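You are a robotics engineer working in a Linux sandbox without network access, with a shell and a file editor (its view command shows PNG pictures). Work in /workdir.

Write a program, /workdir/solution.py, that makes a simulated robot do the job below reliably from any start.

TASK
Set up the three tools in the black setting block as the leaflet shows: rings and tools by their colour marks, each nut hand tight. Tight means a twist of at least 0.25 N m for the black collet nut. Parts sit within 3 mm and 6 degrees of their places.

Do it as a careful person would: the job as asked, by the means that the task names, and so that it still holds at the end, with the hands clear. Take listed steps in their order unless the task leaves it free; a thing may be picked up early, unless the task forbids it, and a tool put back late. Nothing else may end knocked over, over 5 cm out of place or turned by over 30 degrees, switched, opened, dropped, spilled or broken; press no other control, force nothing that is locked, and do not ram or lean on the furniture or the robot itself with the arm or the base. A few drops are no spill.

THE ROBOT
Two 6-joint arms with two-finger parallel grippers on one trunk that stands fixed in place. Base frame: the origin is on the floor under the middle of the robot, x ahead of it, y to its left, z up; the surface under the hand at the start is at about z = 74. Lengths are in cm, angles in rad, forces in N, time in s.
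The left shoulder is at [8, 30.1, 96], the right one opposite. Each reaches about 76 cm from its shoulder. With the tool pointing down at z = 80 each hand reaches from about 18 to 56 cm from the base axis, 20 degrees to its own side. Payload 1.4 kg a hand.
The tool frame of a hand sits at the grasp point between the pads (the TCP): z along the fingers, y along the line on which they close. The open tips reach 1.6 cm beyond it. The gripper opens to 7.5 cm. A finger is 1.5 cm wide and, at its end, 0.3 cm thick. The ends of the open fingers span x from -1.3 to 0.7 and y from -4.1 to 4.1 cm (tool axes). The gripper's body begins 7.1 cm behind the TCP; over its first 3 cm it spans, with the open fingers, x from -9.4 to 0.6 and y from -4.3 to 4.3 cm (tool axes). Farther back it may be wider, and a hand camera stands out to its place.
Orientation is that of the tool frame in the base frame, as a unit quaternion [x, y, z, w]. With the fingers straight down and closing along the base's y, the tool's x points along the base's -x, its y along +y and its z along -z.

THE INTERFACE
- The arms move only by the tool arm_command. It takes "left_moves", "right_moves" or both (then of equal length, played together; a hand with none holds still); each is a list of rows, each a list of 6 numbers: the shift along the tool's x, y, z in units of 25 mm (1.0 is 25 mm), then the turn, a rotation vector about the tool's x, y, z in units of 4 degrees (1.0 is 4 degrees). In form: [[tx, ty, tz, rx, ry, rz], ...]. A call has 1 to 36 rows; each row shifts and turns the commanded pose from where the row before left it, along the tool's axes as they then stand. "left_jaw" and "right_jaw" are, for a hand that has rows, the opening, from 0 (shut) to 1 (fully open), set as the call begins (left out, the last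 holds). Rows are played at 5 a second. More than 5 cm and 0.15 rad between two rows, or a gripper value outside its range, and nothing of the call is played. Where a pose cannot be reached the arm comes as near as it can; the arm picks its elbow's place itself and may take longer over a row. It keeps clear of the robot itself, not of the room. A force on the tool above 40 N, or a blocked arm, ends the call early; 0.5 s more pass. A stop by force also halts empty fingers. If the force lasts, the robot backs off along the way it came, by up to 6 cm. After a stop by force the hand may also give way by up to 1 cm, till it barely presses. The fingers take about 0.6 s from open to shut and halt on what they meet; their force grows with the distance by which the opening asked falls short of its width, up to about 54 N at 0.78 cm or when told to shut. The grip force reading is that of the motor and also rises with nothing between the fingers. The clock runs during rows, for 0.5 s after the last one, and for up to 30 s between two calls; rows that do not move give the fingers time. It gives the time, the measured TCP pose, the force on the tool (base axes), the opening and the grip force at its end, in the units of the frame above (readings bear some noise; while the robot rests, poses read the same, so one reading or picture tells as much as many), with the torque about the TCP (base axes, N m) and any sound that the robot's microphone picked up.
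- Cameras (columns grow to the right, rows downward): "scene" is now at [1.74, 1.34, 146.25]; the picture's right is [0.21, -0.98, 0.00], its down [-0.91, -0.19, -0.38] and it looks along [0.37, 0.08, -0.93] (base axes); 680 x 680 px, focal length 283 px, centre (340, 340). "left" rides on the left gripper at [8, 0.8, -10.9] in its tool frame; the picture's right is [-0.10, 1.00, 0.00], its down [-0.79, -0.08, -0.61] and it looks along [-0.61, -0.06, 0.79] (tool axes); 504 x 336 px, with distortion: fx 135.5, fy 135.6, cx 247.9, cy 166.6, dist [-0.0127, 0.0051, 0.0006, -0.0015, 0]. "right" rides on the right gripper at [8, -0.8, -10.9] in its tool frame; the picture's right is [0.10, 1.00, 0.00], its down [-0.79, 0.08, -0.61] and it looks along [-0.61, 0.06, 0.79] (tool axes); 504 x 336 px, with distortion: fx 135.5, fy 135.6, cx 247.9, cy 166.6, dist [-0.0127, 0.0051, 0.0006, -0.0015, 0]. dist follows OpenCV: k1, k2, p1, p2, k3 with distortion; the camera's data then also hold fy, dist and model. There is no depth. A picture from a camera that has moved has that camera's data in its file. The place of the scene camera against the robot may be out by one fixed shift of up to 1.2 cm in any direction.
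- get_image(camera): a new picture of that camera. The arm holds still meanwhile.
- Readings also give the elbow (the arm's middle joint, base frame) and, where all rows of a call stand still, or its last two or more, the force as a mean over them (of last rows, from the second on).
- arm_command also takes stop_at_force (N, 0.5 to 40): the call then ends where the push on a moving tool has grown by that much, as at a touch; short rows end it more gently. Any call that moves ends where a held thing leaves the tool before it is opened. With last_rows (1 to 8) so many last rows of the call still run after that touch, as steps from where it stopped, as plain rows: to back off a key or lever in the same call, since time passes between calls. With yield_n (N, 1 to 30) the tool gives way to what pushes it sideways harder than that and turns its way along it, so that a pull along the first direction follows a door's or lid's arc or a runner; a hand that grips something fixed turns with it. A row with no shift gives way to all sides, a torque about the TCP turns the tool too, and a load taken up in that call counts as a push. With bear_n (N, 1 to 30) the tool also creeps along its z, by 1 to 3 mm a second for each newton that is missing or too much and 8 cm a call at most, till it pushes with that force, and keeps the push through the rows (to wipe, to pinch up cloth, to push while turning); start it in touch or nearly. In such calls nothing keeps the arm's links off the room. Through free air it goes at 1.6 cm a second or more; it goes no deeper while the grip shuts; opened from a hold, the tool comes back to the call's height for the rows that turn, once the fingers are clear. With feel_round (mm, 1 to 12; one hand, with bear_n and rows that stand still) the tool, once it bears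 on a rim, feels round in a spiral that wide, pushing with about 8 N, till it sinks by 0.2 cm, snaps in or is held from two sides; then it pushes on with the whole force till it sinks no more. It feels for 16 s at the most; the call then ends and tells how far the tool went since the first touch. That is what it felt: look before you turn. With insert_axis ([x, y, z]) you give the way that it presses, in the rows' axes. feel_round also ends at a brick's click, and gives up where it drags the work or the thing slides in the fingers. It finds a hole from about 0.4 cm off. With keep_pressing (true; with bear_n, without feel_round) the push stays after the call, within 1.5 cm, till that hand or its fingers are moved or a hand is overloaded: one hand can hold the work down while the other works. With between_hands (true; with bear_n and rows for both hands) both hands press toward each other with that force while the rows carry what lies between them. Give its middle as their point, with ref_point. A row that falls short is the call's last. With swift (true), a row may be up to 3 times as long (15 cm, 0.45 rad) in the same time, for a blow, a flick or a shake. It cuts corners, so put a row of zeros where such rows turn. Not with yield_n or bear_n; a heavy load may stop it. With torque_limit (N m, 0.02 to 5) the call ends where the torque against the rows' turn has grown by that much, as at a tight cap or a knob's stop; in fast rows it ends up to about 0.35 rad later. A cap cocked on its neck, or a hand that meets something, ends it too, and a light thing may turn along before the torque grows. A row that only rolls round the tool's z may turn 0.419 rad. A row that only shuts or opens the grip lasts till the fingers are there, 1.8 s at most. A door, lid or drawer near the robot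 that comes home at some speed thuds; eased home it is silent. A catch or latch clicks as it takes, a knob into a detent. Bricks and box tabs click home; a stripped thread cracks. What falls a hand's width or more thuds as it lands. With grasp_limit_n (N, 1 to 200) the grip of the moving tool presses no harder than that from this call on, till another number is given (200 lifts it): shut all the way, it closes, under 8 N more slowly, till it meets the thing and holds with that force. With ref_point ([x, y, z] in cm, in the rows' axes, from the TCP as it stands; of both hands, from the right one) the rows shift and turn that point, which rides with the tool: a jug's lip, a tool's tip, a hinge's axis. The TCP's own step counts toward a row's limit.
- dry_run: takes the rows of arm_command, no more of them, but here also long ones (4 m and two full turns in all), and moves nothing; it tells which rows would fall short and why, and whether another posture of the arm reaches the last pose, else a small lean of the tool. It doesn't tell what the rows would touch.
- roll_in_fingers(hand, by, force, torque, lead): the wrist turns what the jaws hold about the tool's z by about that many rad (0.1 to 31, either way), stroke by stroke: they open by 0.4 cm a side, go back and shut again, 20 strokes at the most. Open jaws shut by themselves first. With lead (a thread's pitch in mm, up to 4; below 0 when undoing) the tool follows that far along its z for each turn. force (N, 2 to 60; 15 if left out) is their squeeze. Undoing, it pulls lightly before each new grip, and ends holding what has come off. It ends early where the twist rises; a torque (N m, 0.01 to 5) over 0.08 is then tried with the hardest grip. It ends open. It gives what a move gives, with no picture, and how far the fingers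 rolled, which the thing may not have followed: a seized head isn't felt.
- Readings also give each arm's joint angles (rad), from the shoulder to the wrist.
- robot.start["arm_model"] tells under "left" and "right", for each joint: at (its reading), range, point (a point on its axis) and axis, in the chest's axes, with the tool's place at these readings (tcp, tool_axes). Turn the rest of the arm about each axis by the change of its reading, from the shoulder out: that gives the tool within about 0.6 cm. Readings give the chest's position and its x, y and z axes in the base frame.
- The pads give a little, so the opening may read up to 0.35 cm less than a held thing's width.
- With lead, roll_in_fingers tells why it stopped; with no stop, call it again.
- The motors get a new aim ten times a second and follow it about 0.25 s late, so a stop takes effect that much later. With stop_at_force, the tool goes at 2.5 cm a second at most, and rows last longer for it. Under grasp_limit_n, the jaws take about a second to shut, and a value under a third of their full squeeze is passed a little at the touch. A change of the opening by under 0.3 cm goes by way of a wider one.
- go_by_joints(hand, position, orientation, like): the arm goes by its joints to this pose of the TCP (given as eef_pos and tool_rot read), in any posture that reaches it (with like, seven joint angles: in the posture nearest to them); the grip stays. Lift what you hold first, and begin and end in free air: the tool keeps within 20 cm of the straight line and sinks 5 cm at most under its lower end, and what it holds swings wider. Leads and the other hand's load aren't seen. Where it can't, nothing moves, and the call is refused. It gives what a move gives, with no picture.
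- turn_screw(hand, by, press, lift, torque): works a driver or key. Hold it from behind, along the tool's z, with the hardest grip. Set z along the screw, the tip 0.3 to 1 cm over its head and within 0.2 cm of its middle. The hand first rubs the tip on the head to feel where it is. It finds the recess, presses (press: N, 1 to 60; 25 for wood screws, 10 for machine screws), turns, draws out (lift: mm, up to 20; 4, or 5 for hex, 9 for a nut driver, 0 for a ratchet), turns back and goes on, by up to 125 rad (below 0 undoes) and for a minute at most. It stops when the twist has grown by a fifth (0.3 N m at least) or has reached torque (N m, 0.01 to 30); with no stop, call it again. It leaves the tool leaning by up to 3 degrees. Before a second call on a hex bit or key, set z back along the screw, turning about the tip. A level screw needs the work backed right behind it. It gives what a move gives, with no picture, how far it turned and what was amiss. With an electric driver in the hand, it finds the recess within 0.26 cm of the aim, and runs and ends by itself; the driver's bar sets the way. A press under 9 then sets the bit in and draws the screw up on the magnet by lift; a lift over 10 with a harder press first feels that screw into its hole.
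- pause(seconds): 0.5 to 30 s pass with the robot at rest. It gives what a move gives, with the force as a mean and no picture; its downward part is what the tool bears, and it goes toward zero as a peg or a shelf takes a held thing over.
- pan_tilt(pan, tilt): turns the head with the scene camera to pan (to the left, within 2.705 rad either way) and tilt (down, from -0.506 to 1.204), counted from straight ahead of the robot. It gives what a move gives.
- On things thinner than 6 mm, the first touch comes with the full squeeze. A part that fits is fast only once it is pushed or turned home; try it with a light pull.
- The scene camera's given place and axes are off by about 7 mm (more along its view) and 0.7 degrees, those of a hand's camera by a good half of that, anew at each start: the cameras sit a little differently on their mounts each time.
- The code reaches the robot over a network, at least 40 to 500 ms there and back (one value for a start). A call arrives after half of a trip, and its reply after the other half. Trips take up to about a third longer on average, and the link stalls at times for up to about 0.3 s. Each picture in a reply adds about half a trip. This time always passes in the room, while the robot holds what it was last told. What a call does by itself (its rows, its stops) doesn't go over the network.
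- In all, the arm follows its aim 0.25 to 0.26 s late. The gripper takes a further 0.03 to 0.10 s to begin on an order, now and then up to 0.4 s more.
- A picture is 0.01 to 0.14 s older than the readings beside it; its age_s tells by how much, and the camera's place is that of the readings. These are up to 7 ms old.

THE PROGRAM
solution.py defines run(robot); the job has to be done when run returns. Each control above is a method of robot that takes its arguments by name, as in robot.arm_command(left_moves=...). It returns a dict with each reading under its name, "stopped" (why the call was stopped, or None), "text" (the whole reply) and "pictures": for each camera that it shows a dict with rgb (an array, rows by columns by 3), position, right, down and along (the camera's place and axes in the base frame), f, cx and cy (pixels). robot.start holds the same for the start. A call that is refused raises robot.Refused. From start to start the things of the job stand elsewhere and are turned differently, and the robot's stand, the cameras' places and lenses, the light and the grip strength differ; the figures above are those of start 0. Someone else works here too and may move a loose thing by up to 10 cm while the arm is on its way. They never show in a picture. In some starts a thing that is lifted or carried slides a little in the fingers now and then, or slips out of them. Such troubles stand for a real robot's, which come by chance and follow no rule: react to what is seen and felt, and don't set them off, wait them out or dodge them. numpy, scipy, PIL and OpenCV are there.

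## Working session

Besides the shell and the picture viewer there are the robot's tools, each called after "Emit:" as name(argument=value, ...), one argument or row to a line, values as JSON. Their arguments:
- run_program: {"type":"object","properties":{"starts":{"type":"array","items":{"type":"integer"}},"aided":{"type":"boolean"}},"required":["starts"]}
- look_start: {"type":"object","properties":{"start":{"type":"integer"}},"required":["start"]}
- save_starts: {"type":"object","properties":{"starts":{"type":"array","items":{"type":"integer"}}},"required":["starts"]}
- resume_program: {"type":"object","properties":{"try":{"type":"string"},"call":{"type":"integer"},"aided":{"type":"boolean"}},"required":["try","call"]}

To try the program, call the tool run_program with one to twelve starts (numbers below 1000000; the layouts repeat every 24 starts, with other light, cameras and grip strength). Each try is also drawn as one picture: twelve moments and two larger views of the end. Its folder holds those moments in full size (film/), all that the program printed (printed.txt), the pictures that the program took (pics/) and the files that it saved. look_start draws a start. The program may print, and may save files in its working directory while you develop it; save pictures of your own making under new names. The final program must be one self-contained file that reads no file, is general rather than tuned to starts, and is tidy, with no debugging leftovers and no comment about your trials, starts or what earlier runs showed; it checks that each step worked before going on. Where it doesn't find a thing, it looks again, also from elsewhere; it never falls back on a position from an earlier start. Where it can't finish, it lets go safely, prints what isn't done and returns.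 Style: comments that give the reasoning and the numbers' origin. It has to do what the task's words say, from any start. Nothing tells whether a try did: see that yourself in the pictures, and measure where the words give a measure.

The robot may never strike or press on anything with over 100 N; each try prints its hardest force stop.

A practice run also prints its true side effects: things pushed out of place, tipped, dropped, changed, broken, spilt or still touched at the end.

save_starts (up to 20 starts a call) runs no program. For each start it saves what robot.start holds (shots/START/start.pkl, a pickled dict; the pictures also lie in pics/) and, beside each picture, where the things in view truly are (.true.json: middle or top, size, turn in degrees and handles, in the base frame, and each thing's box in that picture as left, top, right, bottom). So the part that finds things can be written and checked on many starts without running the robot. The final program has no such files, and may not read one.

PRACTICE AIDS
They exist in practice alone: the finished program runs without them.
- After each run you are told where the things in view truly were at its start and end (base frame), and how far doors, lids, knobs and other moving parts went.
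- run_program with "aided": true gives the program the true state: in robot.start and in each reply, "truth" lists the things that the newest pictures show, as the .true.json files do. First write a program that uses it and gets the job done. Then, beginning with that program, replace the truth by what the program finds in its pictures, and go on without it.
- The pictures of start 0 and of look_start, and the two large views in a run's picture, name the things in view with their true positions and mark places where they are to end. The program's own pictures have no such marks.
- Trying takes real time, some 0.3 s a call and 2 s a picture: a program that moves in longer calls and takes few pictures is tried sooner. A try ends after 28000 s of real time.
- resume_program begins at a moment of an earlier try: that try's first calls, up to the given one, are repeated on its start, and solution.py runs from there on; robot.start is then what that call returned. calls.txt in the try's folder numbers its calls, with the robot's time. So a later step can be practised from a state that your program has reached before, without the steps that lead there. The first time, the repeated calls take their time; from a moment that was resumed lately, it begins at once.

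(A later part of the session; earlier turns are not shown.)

```bash
cd /workdir && ls && ls src && wc -l src/*.py
```

```text
ba.py
crop.py
fing.py
kin.py
lib.py
mk.sh
mont.py
pics
runs
shots
solution.py
src
start0
t.py
t10.py
t11.py
t12.py
t13.py
t14.py
t15.py
t16.py
t17.py
t18.py
t19.py
t2.py
t20.py
t21.py
t3.py
t4.py
t5.py
t6.py
t7.py
t8.py
t9.py
tmp
util.py
a_kin.py
b_see.py
c_arm.py
d_parts.py
dev_log.py
dev_x.py
e_bench.py
exp1.py
exp2.py
exp3.py
exp4.py
exp5.py
exp6.py
exp7.py
exp8.py
exp9.py
f_plan.py
g_rig.py
h_job.py
   131 src/a_kin.py
   246 src/b_see.py
   193 src/c_arm.py
   242 src/d_parts.py
    19 src/dev_log.py
    82 src/dev_x.py
   183 src/e_bench.py
    30 src/exp1.py
    21 src/exp2.py
    25 src/exp3.py
    24 src/exp4.py
    20 src/exp5.py
    31 src/exp6.py
    20 src/exp7.py
    28 src/exp8.py
    21 src/exp9.py
   190 src/f_plan.py
   140 src/g_rig.py
   216 src/h_job.py
  1862 total
```

```bash
cd /workdir && cat src/g_rig.py src/h_job.py
```

```text
# ---------------------------------------------------------------------------------------------
# Moving and looking

def hand_pose(hand, x, y, z, heading, lean):
    """A tool pose, given for the left hand in cm and degrees and mirrored for the right."""
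    return pose(attitude(np.radians(heading) * SIDE[hand], np.radians(lean)), (x, y * SIDE[hand], z))


FACING_WALL, PARKED = (46, 48, 114, 25, 72), (38, 62, 112, 45, 60)
# Six views of its half of the bench for each hand, high enough to clear the tallest tool. The right hand takes
# each row of three in reverse, so that the hands stay 58 cm apart.
VIEWS = (((34, 52, 100, 30, 8), (32, 30, 100, 0, 8), (34, 10, 100, -30, 8)),
         ((52, 8, 100, -15, 27), (56, 30, 100, 0, 27), (52, 50, 100, 10, 27)))
PRELOAD = np.array([0.007, 0.012, 0.012, 0.012, 0.01, 0.01])           # rad; about the joints' play


class Rig:
    def __init__(self, robot):
        self.robot, self.reply = robot, robot.start
        self.arms = [Arm(hand, robot.start) for hand in HANDS]
        self.bench = None

    def play(self, routes, jaw=None, free=True, **options):
        """Play routes of joint readings, keyed by arm. In free air the joints' friction is learnt anew.
        Any stop but one on a torque limit is trouble."""
        paths = {arm: arm.commands(route) for arm, route in routes.items()}
        length = max(map(len, paths.values()))
        for first in range(0, length, 36):
            for arm, path in paths.items():
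                poses = np.array([arm.aim] + [path[min(k, len(path) - 1)] for k in range(first, min(first + 36, length))])
                steps, arm.aim = inv(poses[:-1]) @ poses[1:], poses[-1]
                options[arm.hand + "_moves"] = np.c_[steps[:, :3, 3] / 2.5, np.degrees(rotvec(steps[:, :3, :3])) / 4].tolist()
                if jaw is not None:
                    options[arm.hand + "_jaw"] = float(np.clip(jaw / OPEN, 0, 1))
            self.reply = self.robot.arm_command(**options)
            for arm in self.arms:
                arm.read(self.reply)
            stopped = self.reply["stopped"] or next((key for key in self.reply if "out of reach" in key), None)
            if stopped:                                                 # the command is now the measured pose
                for arm in routes:
                    arm.aim, arm.wanted, arm.exerted = reading(self.reply, arm.hand), arm.q, np.zeros(3)
                if "torque_limit" in options and "torque" in stopped:
                    return
                raise Trouble(stopped)
        if free:
            for arm in routes:
                arm.feel_friction()

    def wait(self, arm, rows, **options):
        self.play({arm: [arm.wanted] * rows}, free=False, **options)

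    def go(self, arm, *goals, step=1.5, **options):
        """Straight on through the goals (true poses), slowing down at the last."""
        poses = [arm.true(arm.wanted)]
        for T in goals:
            poses += between(poses[-1], T, step, 0.085)
        d = difference(poses[-2], poses[-1])
        self.play({arm: arm.route(poses[1:-1] + [nudged(poses[-1], d * share) for share in (0.35, 0.08, 0.0)])}, **options)

    def creep(self, arm, T, tolerance):
        """Come to T with each joint arriving from the side from which it will go on downward. That way
        the friction acts alike each time, and the tool comes to rest within about 0.6 mm."""
        way = np.where(arm.joints(raised(T, -2)) < arm.joints(T), -1.0, 1.0)
        for _ in range(4):
            q = arm.route([T])[0]
            self.play({arm: [q - share * way * PRELOAD for share in (1, 1, 0.9, 0.55, 0.25, 0.07, 0)]})
            if np.linalg.norm(difference(T, arm.true())[3:] * (1, 1, 0.5)) < tolerance:
                break

    def swing(self, *poses):
        """Both arms at once, high over the bench."""
        self.play({arm: paced(arm, [arm.wanted, arm.joints(hand_pose(arm.hand, *T))]) for arm, T in zip(self.arms, poses)}, OPEN)

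    def travel(self, arm, T, jaw=None):
        """To a pose by a clear way, with the other arm parked."""
        other = self.arms[arm is self.arms[0]]
        if np.linalg.norm(T[:3, 3] - hand_pose(arm.hand, *PARKED)[:3, 3]) > 1:
            self.park(other)
        balls = hand_balls(arm.hand, max(arm.opening, jaw or 0))
        if arm.part:
            skin = apply(arm.hold, arm.part.shape.skin[::len(arm.part.shape.skin) // 100 + 1])
            balls = np.vstack([balls, np.c_[skin, np.full(len(skin), 0.1)]])
        self.play({arm: find_way(arm, arm.route([T])[0], self.bench.space([arm.part]), balls)}, jaw)

    def park(self, arm):
        T = hand_pose(arm.hand, *PARKED)
        if np.linalg.norm(arm.true()[:3, 3] - T[:3, 3]) > 5:
            self.travel(arm, T)

    def picture(self, camera):
        return Shot(self.robot.get_image(camera=camera)["pictures"][camera])

    def locate(self, shot, prior):
        """Fit a picture to the bench, leaving out what the parts hide. See `fit_camera`."""
        clear = shot.clear
        shot.hide(apply(part.T, part.shape.skin[::5]) for part in self.bench.parts)
        fit = fit_camera(shot, self.bench.outline(shot.C[:3, 3]), shot.C, prior)
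        shot.clear = clear
        return fit

    def look(self, arm):
        """A picture by this hand's camera. The arm learns from it where it truly is."""
        shot = self.picture(arm.hand)
        shot.C, prior = arm.camera()
        shot.hide(apply(arm.true(), P) for P in hand_pieces(arm.opening))
        shot.balance()
        if arm.part:
            arm.part.T = arm.true() @ arm.hold
        x, covariance, share = self.locate(shot, prior)
        if share > 0.35:
            # The arm's own belief went into the fit; take it out again, or it would count twice.
            wide = np.linalg.inv(np.linalg.inv(covariance) - 0.96 * np.linalg.inv(prior))
            arm.learn(nudged(shot.C, wide @ np.linalg.solve(covariance, x)), wide)
            shot.C = arm.camera()[0]
        return shot

    def begin(self):
        """Find the block, and measure how each hand's camera sits by the dark fingers against the plain wall."""
        self.swing(FACING_WALL, FACING_WALL)
        for arm in self.arms:
            shot = self.picture(arm.hand)
            shot.image /= np.median(shot.image)
            prior = np.diag([0.005] * 3 + [0.45] * 3) ** 2
            arm.mount = nudged(arm.mount, fit_camera(shot, hand_outline(arm.hand, arm.opening), arm.mount, prior)[0])
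        self.robot.pan_tilt(pan=0.0, tilt=1.0)

    def survey(self, variant=0):
        """Look the whole bench over, from raised hands. Each variant moves the hands' views by a few cm."""
        scene = self.picture("scene")
        scene.balance()
        self.bench = self.bench or Bench(find_block(scene))
        scene.C = nudged(scene.C, self.locate(scene, np.diag([0.015] * 3 + [1.5] * 3) ** 2)[0])
        shots, shift = [scene], ((0, 0, 0, 0, 0), (5, -6, -2, -10, 8), (-2, 5, -2, 10, 0))[variant % 3]
        for row in VIEWS:
            for left, right in zip(row, row[::-1]):
                self.swing(np.add(left, shift), np.add(right, shift))
                shots += [self.look(arm) for arm in self.arms]
        self.bench.take_in(shots)


# ---------------------------------------------------------------------------------------------
# The job

THREAD = np.radians(1460)                     # a nut runs down 0.6 cm in this turn, after dropping 0.2 cm onto its thread
# The torque reading holds up to 0.15 N m of the joints' friction, so this leaves 0.4 for the 0.25 asked.
TIGHT = 0.55
# Where a part catches, it is tried again a little aside: along the view, which is the least sure way, and across it.
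PECKS = ((0, 0), (0.2, 0), (-0.2, 0), (0, 0.2), (0, -0.2), (0.4, 0), (-0.4, 0))


class Job(Rig):
    def fetch(self, move):
        """Take the part. Returns False where it stands a little otherwise than planned for."""
        arm, part, shape = move.arm, move.part, move.part.shape
        self.travel(arm, raised(part.T @ move.grasp, shape.hover), shape.opening)
        T, score = settled(shape, part.T, [self.look(arm)], 0.35)
        if score < shape.sure:
            raise Trouble("the %s isn't where it was seen" % shape.name)
        d, part.T = difference(T, part.T), T
        if np.linalg.norm(d[3:]) > 1.0 or np.linalg.norm(d[:3]) > 0.25:
            return False
        G = part.T @ move.grasp
        self.go(arm, raised(G, shape.hover - 0.7), G)
        if np.linalg.norm(difference(G, arm.true())[3:]) > 0.25:
            self.creep(arm, G, 0.2)
        self.wait(arm, 8, jaw=0, grasp_limit_n=shape.squeeze)
        if abs(arm.opening - shape.width) > 0.45:
            raise Trouble("the fingers missed the %s" % shape.name)
        arm.part, arm.hold, part.place = part, centred(inv(arm.true()) @ part.T), None
        arm.force = shape.weight * EZ
        self.go(arm, raised(G, shape.hover), step=1.0)
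        return True

    def check_hold(self, arm):
        if abs(arm.opening - arm.part.shape.width) > 0.6:
            raise Trouble("the %s has slipped from the fingers" % arm.part.shape.name)

    def spin_for(self, arm, goal, place):
        """The goal, turned about its axis to where the arm puts down what it holds with the least strain."""
        shape = arm.part.shape
        goals = spun(goal, HEADINGS[list(spins(shape))])
        space = self.bench.space([arm.part] + (self.bench.stack(place) if place else []))
        costs = strain(arm, goals @ inv(arm.hold), rise_over(shape, goal), space, shape.opening)
        return costs.min(), goals[np.argmin(costs)]

    def bring(self, arm, goal, place):
        """Carry the part to over its goal, and see there how it lies in the fingers. Returns the goal's spin."""
        shape, rise = arm.part.shape, rise_over(arm.part.shape, goal)
        for _ in range(3):
            self.check_hold(arm)
            cost, turned = self.spin_for(arm, goal, place)
            if np.isinf(cost):
                raise Trouble("the %s can't be put down as it is held" % shape.name)
            self.travel(arm, raised(turned @ inv(arm.hold), rise))
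            self.check_hold(arm)
            shot, before = self.look(arm), arm.hold
            arm.hold, score = in_hand(shape, arm.true(), arm.hold, shot)
            if np.linalg.norm(difference(arm.hold, before)[:3]) < 0.1:
                break
        return turned

    def lower(self, arm, goal, place):
        """Lower the part gate by gate. The soft arm presses about 8 N for each cm by which it is held up, so
        each stage ends 0.7 cm under a gate, and a part that lags by most of that has caught."""
        shape = arm.part.shape
        # The fingertips would reach the chuck's nose before a collet is home; it drops the last 0.5 cm.
        end = 0.5 if place and shape is COLLET else -0.1
        gates = [gate - shape.seat for gate in shape.gates] if place else [0.3]
        stages = [gate - 0.7 for gate in gates if gate - 0.7 > end + 0.3] + [end]
        along = arm.true()[:3, 1] @ about(2, np.pi / 2)
        stage = 0
        for k, (ahead, aside) in enumerate(PECKS):
            turn = 0.09 * (0, 1, -1, 2, -2, 3, -3)[k] if shape is CHUCK and stage else 0.0
            shift = (ahead * along + aside * np.cross(EZ, along)) * (shape is not CHUCK or not stage)
            T = shifted(spun(goal, turn), shift * (1, 1, 0)) @ inv(arm.hold)
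            if stage == 0:
                self.go(arm, raised(T, gates[0] + 0.6))
                self.creep(arm, raised(T, gates[0] + 0.4), 0.09)
            else:
                self.go(arm, raised(arm.true(), 0.4), raised(T, stages[stage] + lag + 0.4), step=0.5, free=False)
            for stage in range(stage, len(stages)):
                self.go(arm, raised(T, stages[stage]), step=0.6, free=False)
                self.check_hold(arm)
                lag = (arm.true() @ arm.hold)[2, 3] - goal[2, 3] - stages[stage]
                if lag > (0.42 if place else 0.8):
                    break
            else:
                return
        self.go(arm, raised(arm.true(), rise_over(shape, goal) - stages[stage] - lag), free=False)
        raise Trouble("the %s doesn't go home" % shape.name)

    def let_go(self, arm, goal, place):
        """Hand the weight over, let the arm's springs relax so that it doesn't jump, open, and rise."""
        part, arm.force = arm.part, np.zeros(3)
        self.go(arm, arm.true(), free=False)
        self.wait(arm, 3, jaw=part.shape.opening)
        arm.part, part.T, part.place = None, goal, place
        self.go(arm, raised(arm.true(), part.shape.hover))

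    def put(self, arm, goal, place):
        goal = self.bring(arm, goal, place)
        self.lower(arm, goal, place)
        self.let_go(arm, goal, place)

    def tighten(self, nut):
        """Run the nut down stroke by stroke, the hand circling it, then twist it tight."""
        stack = self.bench.stack(nut.place)
        # Round a tool, the gripper's body clears the tip from a lean of 40 degrees on.
        leans = LEANS[(LEANS > 0.7) | (stack[-1] is nut)]
        arm, lean, first, last = best_stroke(self.arms, nut.T[:3, 3], self.bench.space(stack), leans[leans < 1.0])

        def grip(heading):
            sunk = 0.2 + 0.6 * min(nut.turned / THREAD, 1.0)
            return shifted(NUT.grasp(heading, lean), self.bench.seat(NUT, nut.place)[:3, 3] - sunk * EZ)

        def circle(start, end, pause, **options):
            headings = np.linspace(start, end, int(abs(end - start) / 0.125) + 2)[1:]
            self.play({arm: [arm.wanted] * pause + arm.route([grip(h) for h in headings] + [grip(end)])}, **options)

        def heading_now():
            return np.arctan2(-arm.true()[0, 1], arm.true()[1, 1])

        def torque():
            return self.reply[arm.hand + "_ft_torque"][2]

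        back, start = pose(p=-5 * EZ), (first + last) / 2 + 0.25
        self.travel(arm, grip(start) @ back, NUT.opening)
        self.look(arm)
        self.go(arm, grip(start))
        snug, nut.tight = nut.tight, False
        while not nut.tight and nut.turned < 1.7 * THREAD:
            if snug:
                self.wait(arm, 5, jaw=0, grasp_limit_n=200)
                for heading in start - 0.05 * np.arange(1, 15):         # the torque grows by 0.13 N m a step
                    self.play({arm: arm.route([grip(heading)] * 2)}, free=False)
                    nut.tight = torque() > TIGHT
                    if nut.tight:
                        break
            else:
                # 0.6 cm short of the nut's width gives some 40 N; a light push makes the thread catch.
                arm.force = (-1.0 if nut.turned else -3.0) * EZ
                circle(start, last, 4, jaw=NUT.width - 0.6, free=False, grasp_limit_n=200, torque_limit=0.35)
            if abs(arm.opening - NUT.width) > 0.45:
                raise Trouble("the fingers missed the nut")
            snug, arm.force = not snug and (self.reply["stopped"] or torque() > 0.3), np.zeros(3)
            nut.turned += start - heading_now()
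            if snug or nut.tight:
                self.go(arm, nudged(arm.true(), np.r_[0.07 * EZ, 0, 0, 0]), free=False)     # unwind before opening
            start = (first + last) / 2 + 0.25 if snug or nut.tight else first
            circle(heading_now(), start, 3, jaw=NUT.opening)
        self.go(arm, grip(start) @ back)
        nut.T = shifted(self.bench.seat(NUT, nut.place), -0.8 * EZ)
        if not nut.tight:
            raise Trouble("the %s nut doesn't get tight" % nut.place)

    def set_down(self, arm):
        """Put what the hand holds in the best free spot."""
        spots = Planner(self.bench, [arm], arm.part).stopovers()
        goal, place = min(spots, key=lambda spot: self.spin_for(arm, *spot)[0])
        self.put(arm, goal, place)

    def withdraw(self):
        """Empty the hands, and park them."""
        for arm in self.arms:
            if arm.part and arm.opening > 0.3:
                self.set_down(arm)
            if arm.part or arm.opening < OPEN - 0.5:
                lost, arm.part, arm.force = arm.part, None, np.zeros(3)
                self.bench.parts = [part for part in self.bench.parts if part is not lost]
                self.wait(arm, 3, jaw=min(arm.opening + 2, OPEN))
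            self.park(arm)

    def do(self, step):
        """One step of the leaflet, for all three places."""
        for _ in range(12):
            for nut in self.bench.parts:
                if nut.shape is NUT and nut.place and not nut.tight:
                    self.tighten(nut)
            move = next_move(self.bench, self.arms, step)
            if move is None:
                return
            if self.fetch(move):
                self.put(move.arm, move.goal, move.place)
        raise Trouble("the %ss don't get to their places" % step)

    def work(self):
        self.begin()
        self.survey()
        troubles = 0
        for step in STEPS:
            while True:
                try:
                    self.do(step)
                    break
                except Trouble as trouble:
                    print("Looking again:", trouble)
                    troubles += 1
                    if troubles > 12:
                        raise
                    self.withdraw()
                    self.survey(troubles)
        for nut in self.bench.parts:          # a collet chuck is tightened with the tool in: make sure of each
            if nut.shape is NUT:
                self.tighten(nut)


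def run(robot):
    job = Job(robot)
    try:
        job.work()
        print("All three tools are set up.")
    except Trouble as trouble:
        print("Not finished:", trouble)
    job.withdraw()
```

```bash
cd /workdir && cat src/a_kin.py src/c_arm.py
```

```text
"""Set up three tools in the setting block as the leaflet shows: chucks, rings, collets, nuts, tools.

The arms read a few degrees off, so the block itself serves as the measure: each picture is fitted to its
edges, and the arms' errors are worked out from those fits. All poses are 4 x 4 matrices in that
corrected frame (cm, rad); most functions also take stacks of them.
"""
import cv2
import numpy as np
from scipy.optimize import linear_sum_assignment
from scipy.spatial.transform import Rotation

HANDS = ("left", "right")
SIDE = {"left": 1.0, "right": -1.0}
EX, EY, EZ = np.eye(3)
TABLE = 74.0


class Trouble(Exception):
    """A step could not be done as planned."""


# ---------------------------------------------------------------------------------------------
# Poses and kinematics

def rot(v):
    return cv2.Rodrigues(np.asarray(v, float))[0]


def rotvec(R):
    return Rotation.from_matrix(R).as_rotvec()


def about(axis, angle):
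    """The turn about the x, y or z axis (0, 1, 2)."""
    R, i, j = np.zeros(np.shape(angle) + (3, 3)), (axis + 1) % 3, (axis + 2) % 3
    c, s = np.cos(angle), np.sin(angle)
    R[..., axis, axis], R[..., i, i], R[..., j, j], R[..., j, i], R[..., i, j] = 1, c, c, s, -s
    return R


def pose(R=np.eye(3), p=np.zeros(3)):
    T = np.zeros(np.broadcast_shapes(np.shape(R)[:-2], np.shape(p)[:-1]) + (4, 4))
    T[..., :3, :3], T[..., :3, 3], T[..., 3, 3] = R, p, 1
    return T


def inv(T):
    return np.linalg.inv(T)


def apply(T, P):
    return np.asarray(P, float) @ T[..., :3, :3].swapaxes(-1, -2) + (T[:3, 3] if T.ndim == 2 else T[..., None, :3, 3])


def shifted(T, by):
    return pose(T[..., :3, :3], T[..., :3, 3] + by)


def raised(T, height):
    return shifted(T, np.multiply.outer(height, EZ))


def spun(T, angle):
    """The pose turned about its own z."""
    return T @ pose(about(2, angle))


def nudged(T, x):
    """The pose turned about its own origin by x[:3] and shifted by x[3:], both in the outer frame."""
    return pose(rot(x[:3]) @ T[..., :3, :3], T[..., :3, 3] + x[3:])


def difference(A, B):
    """The nudge that takes pose B to pose A."""
    return np.r_[rotvec(A[:3, :3] @ B[:3, :3].T), A[:3, 3] - B[:3, 3]]


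def attitude(heading, lean):
    """Tool axes with the closing line level and the fingers leaning out toward the heading."""
    return about(2, heading) @ about(1, np.pi - lean)


# The arm's links and joint ranges, from robot.start["arm_model"]. The TCP lies CRANK off the roll axis.
UPPER, FORE, FORE_RISE = 26.4, np.hypot(24.5, 6.0), np.arctan2(6.0, 24.5)
WRIST, HAND, CRANK = 7.4, 16.63, 4.4
SHOULDER = {hand: np.array([6.0, 30.0 * SIDE[hand], 96.0]) for hand in HANDS}
Q_LOW = np.array([-2.583, -1.536, 0.035, -1.536, 0.035, -2.059])
Q_HIGH = np.array([3.019, 2.059, 3.054, 1.536, 3.107, 2.059])


def chain(hand, q):
    """Points and axes of the six joints, and the tool's pose."""
    s, q = SIDE[hand], np.moveaxis(q, -1, 0)
    R1 = about(2, -s * q[0])
    p2 = SHOULDER[hand] + 2.0 * R1[..., 0]
    p3 = p2 + UPPER * (R1 @ about(1, q[1]))[..., 2]
    p4 = p3 + FORE * (R1 @ about(1, q[1] + q[2] - np.pi / 2 - FORE_RISE))[..., 0]
    R4 = R1 @ about(1, q[1] + q[2] + q[3] - np.pi / 2)
    p5 = p4 + WRIST * R4[..., 0]
    R5 = R4 @ about(2, s * (q[4] - np.pi / 2))
    R = R5 @ about(0, -s * q[5]) @ about(1, np.pi / 2)
    points = np.array([p2 - 2.0 * R1[..., 0], p2, p3, p4, p5, p5])
    axes = np.array([-s * R1[..., 2], R1[..., 1], R1[..., 1], R1[..., 1], s * R4[..., 2], -s * R5[..., 0]])
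    return points, axes, pose(R, p5 + HAND * R[..., 2] + CRANK * R[..., 0])


def forward(hand, q):
    return chain(hand, q)[2]


def inverse(hand, T):
    """Joint angles for a tool pose, with the elbow up; NaN beyond the arm's length."""
    s, R = SIDE[hand], T[..., :3, :3]
    x, y, z = np.moveaxis(T[..., :3, 3] - HAND * R[..., 2] - CRANK * R[..., 0] - SHOULDER[hand], -1, 0)
    heading = np.arctan2(y, x)
    L = about(2, -heading) @ R
    swing, pitch = np.arcsin(np.clip(L[..., 1, 2], -1, 1)), np.arctan2(-L[..., 2, 2], L[..., 0, 2])
    r, h = np.hypot(x, y) - 2.0 - WRIST * np.cos(pitch), z + WRIST * np.sin(pitch)
    c = (r * r + h * h - UPPER ** 2 - FORE ** 2) / (2 * UPPER * FORE)
    bend = np.arccos(np.where(np.abs(c) <= 1, c, np.nan))
    lift, elbow = np.arctan2(r, h) - np.arctan2(FORE * np.sin(bend), UPPER + FORE * c), bend + FORE_RISE
    X = about(2, -swing) @ about(1, -pitch) @ L
    return np.stack([-s * heading, lift, elbow, pitch + np.pi / 2 - lift - elbow,
                     np.pi / 2 + s * swing, -s * np.arctan2(X[..., 2, 1], X[..., 1, 1])], axis=-1)


def leeway(q):
    """How far a posture is from the nearest joint's end or a straight elbow (rad); negative where out of reach."""
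    low = np.maximum(Q_LOW, (-9, -9, FORE_RISE + 0.15, -9, 0.25, -9))   # the wrist, too, whips round near its ends
    high = np.minimum(Q_HIGH, (9, 9, 9, 9, np.pi - 0.25, 9))
    return np.nan_to_num(np.minimum(q - low, high - q).min(axis=-1), nan=-1.0)


# ---------------------------------------------------------------------------------------------
# The hands

OPEN = 7.5
# Edges of the left hand as its camera sees them (the right hand is the mirror image), triangulated at
# several openings: which finger (0: the motor behind them), two ends, the way out along y, points.
# A finger's y counts outward from its pad.
HAND_EDGES = ((-1, (0.58, 0.28, 1.20), (0.56, 0.60, -0.51), 1, 6), (-1, (0.59, 0.63, -1.07), (0.59, 2.17, -4.73), 1, 14),
              (1, (0.56, 0.31, 1.22), (0.57, 0.61, -0.48), 1, 6), (1, (0.57, 0.67, -1.06), (0.57, 1.83, -3.84), 1, 10),
              (-1, (-1.18, 0.0, 0.84), (-3.73, 0.12, -2.12), -1, 14), (1, (-1.15, 0.0, 0.84), (-3.64, 0.14, -2.02), -1, 14),
              (0, (-3.70, 2.65, -10.06), (-3.76, 2.72, -13.51), 1, 8), (0, (-3.76, -2.75, -10.09), (-3.73, -2.75, -13.52), -1, 8))
# A finger's sections from the tip back: z, how far it reaches along -x, its thickness. Its front is at x = 0.6.
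FINGER = ((1.6, 0.9, 0.3), (0.4, 1.55, 0.45), (-0.8, 2.6, 0.7), (-2.0, 3.65, 1.1), (-3.3, 4.8, 1.65),
          (-4.6, 9.4, 2.2), (-6.0, 9.4, 2.9))


def hand_outline(hand, opening):
    outline = Outline()
    for finger, a, b, out, n in HAND_EDGES:
        mirror, slide = np.array([1, (finger or 1) * SIDE[hand], 1]), abs(finger) * opening / 2 * EY
        outline.line((a + slide) * mirror, (b + slide) * mirror, n, out * EY * mirror, DARK)
    return outline


def hand_pieces(opening):
    """Corners of the convex pieces of a hand that its own camera sees, in tool axes."""
    pieces = [np.array([(x, s * (opening / 2 + y), z) for z, back, thick in FINGER[k:k + 2]
                        for x in (0.6, -back) for y in (0, thick)])
              for s in (1, -1) for k in range(len(FINGER) - 1)]
    for (x0, x1), half, (z0, z1) in (((-1.0, 0.6), 4.0, (-7.1, -5.8)), ((-9.4, 0.0), 4.4, (-8.5, -7.0)),
                                     ((-7.0, -2.5), 2.8, (-15.5, -8.5))):
        pieces.append(np.array([(x, y, z) for x in (x0, x1) for y in (-half, half) for z in (z0, z1)]))
    return pieces


def hand_balls(hand, opening):
    """Balls (x, y, z, radius) that enclose a hand and its wrist. Those behind the fingers are 0.5 cm oversize."""
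    z, back, thick = np.array(FINGER)[::-1].T
    balls = [(9.0, 0.8 * SIDE[hand], -12.2, 2.5), (-CRANK, 0, -12.0, 4.3), (-CRANK, 0, -HAND, 5.5), (-CRANK, 0, -20.0, 5.5)]
    balls += [(x, 0, -12.5, 1.7) for x in (1.0, 3.5, 6.0)]
    balls += [(x, y, -7.4, 2.1) for x in (-8.0, -CRANK, -0.8) for y in (-3, 0, 3)]
    for level in np.arange(1.35, -6.0, -0.7):
        reach, radius = np.interp(level, z, back), max(np.interp(level, z, thick) / 2, 0.25)
        balls += [(x, s * (opening / 2 + radius), level, radius) for s in (1, -1)
                  for x in np.linspace(0.6 - radius, radius - reach, int(reach / (radius + 0.6)) + 2)]
    return np.array(balls)


# ---------------------------------------------------------------------------------------------
# What an arm's readings truly mean

# Unknowns of one arm and their spread: six joint offsets, the backlash of six joints, and a turn and
# shift each of the shoulder and of the tool. The shoulder's shift takes up the scene camera's error too.
ARM_SPREAD = np.r_[[0.035] * 6, [0.002] * 6, [0.02] * 3, [1.5] * 3, [0.01] * 3, [0.2] * 3]
# What these leave unexplained is about 0.2 degrees and 0.7 mm at the tool, and changes with the posture.
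LOCAL_SPREAD = np.r_[[0.0035] * 3, [0.07] * 3]
# Friction lets each joint rest this far behind its command (rad), measured by stepping to and fro.
PLAY = np.radians([0.25, 0.75, 0.7, 0.5, 0.45, 0.4])
STIFFNESS = np.array([80.0, 80.0, 80.0, 10.0, 10.0, 10.0])             # N m per rad, from the sag under a chuck


def lever(point):
    """Carries a small turn and shift (see `nudged`) to a place that lies `point` away."""
    A = np.eye(6)
    A[3:, :3] = np.cross(np.eye(3), point).T
    return A


def between(A, B, step, turn):
    """Poses on the straight way from A (left out) to B."""
    d = difference(B, A)
    n = int(max(np.linalg.norm(d[3:]) / step, np.linalg.norm(d[:3]) / turn)) + 1
    return [nudged(A, d * k / n) for k in range(1, n + 1)]


def reading(reply, hand):
    return pose(Rotation.from_quat(reply[hand + "_tool_rot"]).as_matrix(), reply[hand + "_eef_pos"])


class Arm:
    def __init__(self, hand, start):
        self.hand = hand
        self.shoulder = pose(p=SHOULDER[hand])
        self.aim = reading(start, hand)
        self.mount = inv(self.aim) @ Shot(start["pictures"][hand]).C
        self.theta, self.covariance = np.zeros(24), np.diag(ARM_SPREAD ** 2)
        self.sightings = []
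        self.way = np.zeros(6)                # -1 to 1: the way each joint last moved
        self.bias, self.play = np.zeros(6), PLAY.copy()
        self.force, self.exerted = np.zeros(3), np.zeros(3)             # asked of the hand, and so far ramped up
        self.part, self.hold = None, None     # what the hand holds, and its pose in tool axes
        self.read(start)
        self.wanted, self.local, self.local_q = self.q, np.zeros(6), self.q

    def read(self, reply):
        self.q = np.delete(reply[self.hand + "_joint angles"], 2)       # the third reading is always zero
        self.opening = reply[self.hand + "_opening"]

    def commands(self, route):
        """Commanded poses for a route of wanted readings. Each joint is led by its play, its sag, and
        the stretch of its spring that gives the force asked of the hand."""
        poses = [self.aim]
        for q in route:
            self.way = np.clip(self.way + (q - self.wanted) / 0.0015, -1, 1)
            self.exerted += np.clip(self.force - self.exerted, -2.0, 2.0)      # 2 N a row keeps it gentle
            points, axes, T = chain(self.hand, q)
            stretch = np.cross(axes, T[:3, 3] - points) @ self.exerted / 100 / STIFFNESS
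            target = forward(self.hand, np.clip(q + self.bias + self.play * self.way + stretch, Q_LOW, Q_HIGH))
            poses += between(poses[-1], target, 4.8, 0.145)             # just within a row's limits
            self.wanted = q
        return poses[1:]

    def route(self, poses):
        """The readings for a list of true poses."""
        route, way, last = [], self.way, self.wanted
        for T in poses:
            q = self.joints(T, way)
            if not (np.all(q > Q_LOW) and np.all(q < Q_HIGH)):
                raise Trouble("a pose lies beyond the %s arm's reach" % self.hand)
            way = np.clip(way + (q - last) / 0.0015, -1, 1)
            last = self.joints(T, way)
            route.append(q if np.isnan(last).any() else last)
            last = route[-1]
        return route

    def feel_friction(self):
        """After a move in free air, put what each joint fell short down to its sag and its play."""
        short = (self.wanted - self.q) * (np.abs(self.way) > 0.99)
        self.bias += 0.75 * short
        self.play = np.clip(self.play + 0.15 * short * self.way, 0.4 * PLAY, 2 * PLAY)
        self.wanted = self.q

    def ends(self, theta):
        base = self.shoulder @ pose(rot(theta[12:15]), theta[15:18]) @ inv(self.shoulder)
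        return base, pose(rot(theta[18:21]), theta[21:24])

    def model(self, q, way, theta):
        """The tool's true pose by the model, and how it changes with the unknowns."""
        points, axes, T = chain(self.hand, q + theta[:6] + theta[6:12] * way)
        base, tool = self.ends(theta)
        T, points, axes = base @ T @ tool, apply(base, points), axes @ base[:3, :3].T
        joints = np.hstack([axes, np.cross(axes, T[:3, 3] - points)]).T
        return T, np.hstack([joints, joints * way, lever(T[:3, 3] - points[0]), np.kron(np.eye(2), T[:3, :3])])

    def local_at(self, q):
        """The last picture's leftover error holds for postures within about 0.4 rad of its own."""
        return self.local * np.exp(-np.sum((q - self.local_q) ** 2) / 0.4 ** 2)

    def true(self, q=None):
        q = self.q if q is None else q
        return nudged(self.model(q, self.way, self.theta)[0], self.local_at(q))

    def roughly(self, q):
        """True poses for a stack of readings, to within 2 mm."""
        base, tool = self.ends(self.theta)
        return base @ forward(self.hand, q + self.theta[:6]) @ tool

    def joints(self, T, way=0.0):
        """The readings at which the tool truly stands at T; NaN beyond the arm's length."""
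        base, tool = self.ends(self.theta)
        offsets = self.theta[:6] + self.theta[6:12] * way
        q = inverse(self.hand, inv(base) @ T @ inv(tool)) - offsets
        if T.ndim == 2 and not np.isnan(q).any():
            q = inverse(self.hand, inv(base) @ nudged(T, -self.local_at(q)) @ inv(tool)) - offsets
        return q

    def camera(self):
        """The belief about the camera's pose, and its covariance."""
        J, T = self.model(self.q, self.way, self.theta)[1], self.true()
        A = lever(T[:3, :3] @ self.mount[:3, 3])
        return T @ self.mount, A @ (J @ self.covariance @ J.T + np.diag((1.5 * LOCAL_SPREAD) ** 2)) @ A.T

    def learn(self, C, covariance):
        """Take in a measured camera pose, and fit the unknowns anew to all that has been measured."""
        T = C @ inv(self.mount)
        A = lever(T[:3, 3] - C[:3, 3])
        local = np.diag(LOCAL_SPREAD ** 2)
        self.sightings = self.sightings[:8] + self.sightings[8:][-50:]  # the first ones span the whole bench
        self.sightings.append((self.q, self.way.copy(), T, np.linalg.inv(A @ covariance @ A.T + local)))
        for _ in range(2):
            H, g = np.diag(ARM_SPREAD ** -2.0), -self.theta / ARM_SPREAD ** 2
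            for k, (q, way, seen, information) in enumerate(self.sightings):
                predicted, J = self.model(q, way, self.theta)
                r = difference(seen, predicted)
                weight = 1 / (1 + r @ information @ r / 30) if len(self.sightings) > 8 else 1.0
                H += weight * J.T @ information @ J
                g += weight * J.T @ information @ r
            self.covariance = np.linalg.inv(H)
            self.theta = self.theta + self.covariance @ g
        left_over = difference(T, self.model(self.q, self.way, self.theta)[0])
        self.local, self.local_q = local @ self.sightings[-1][3] @ left_over, self.q
```

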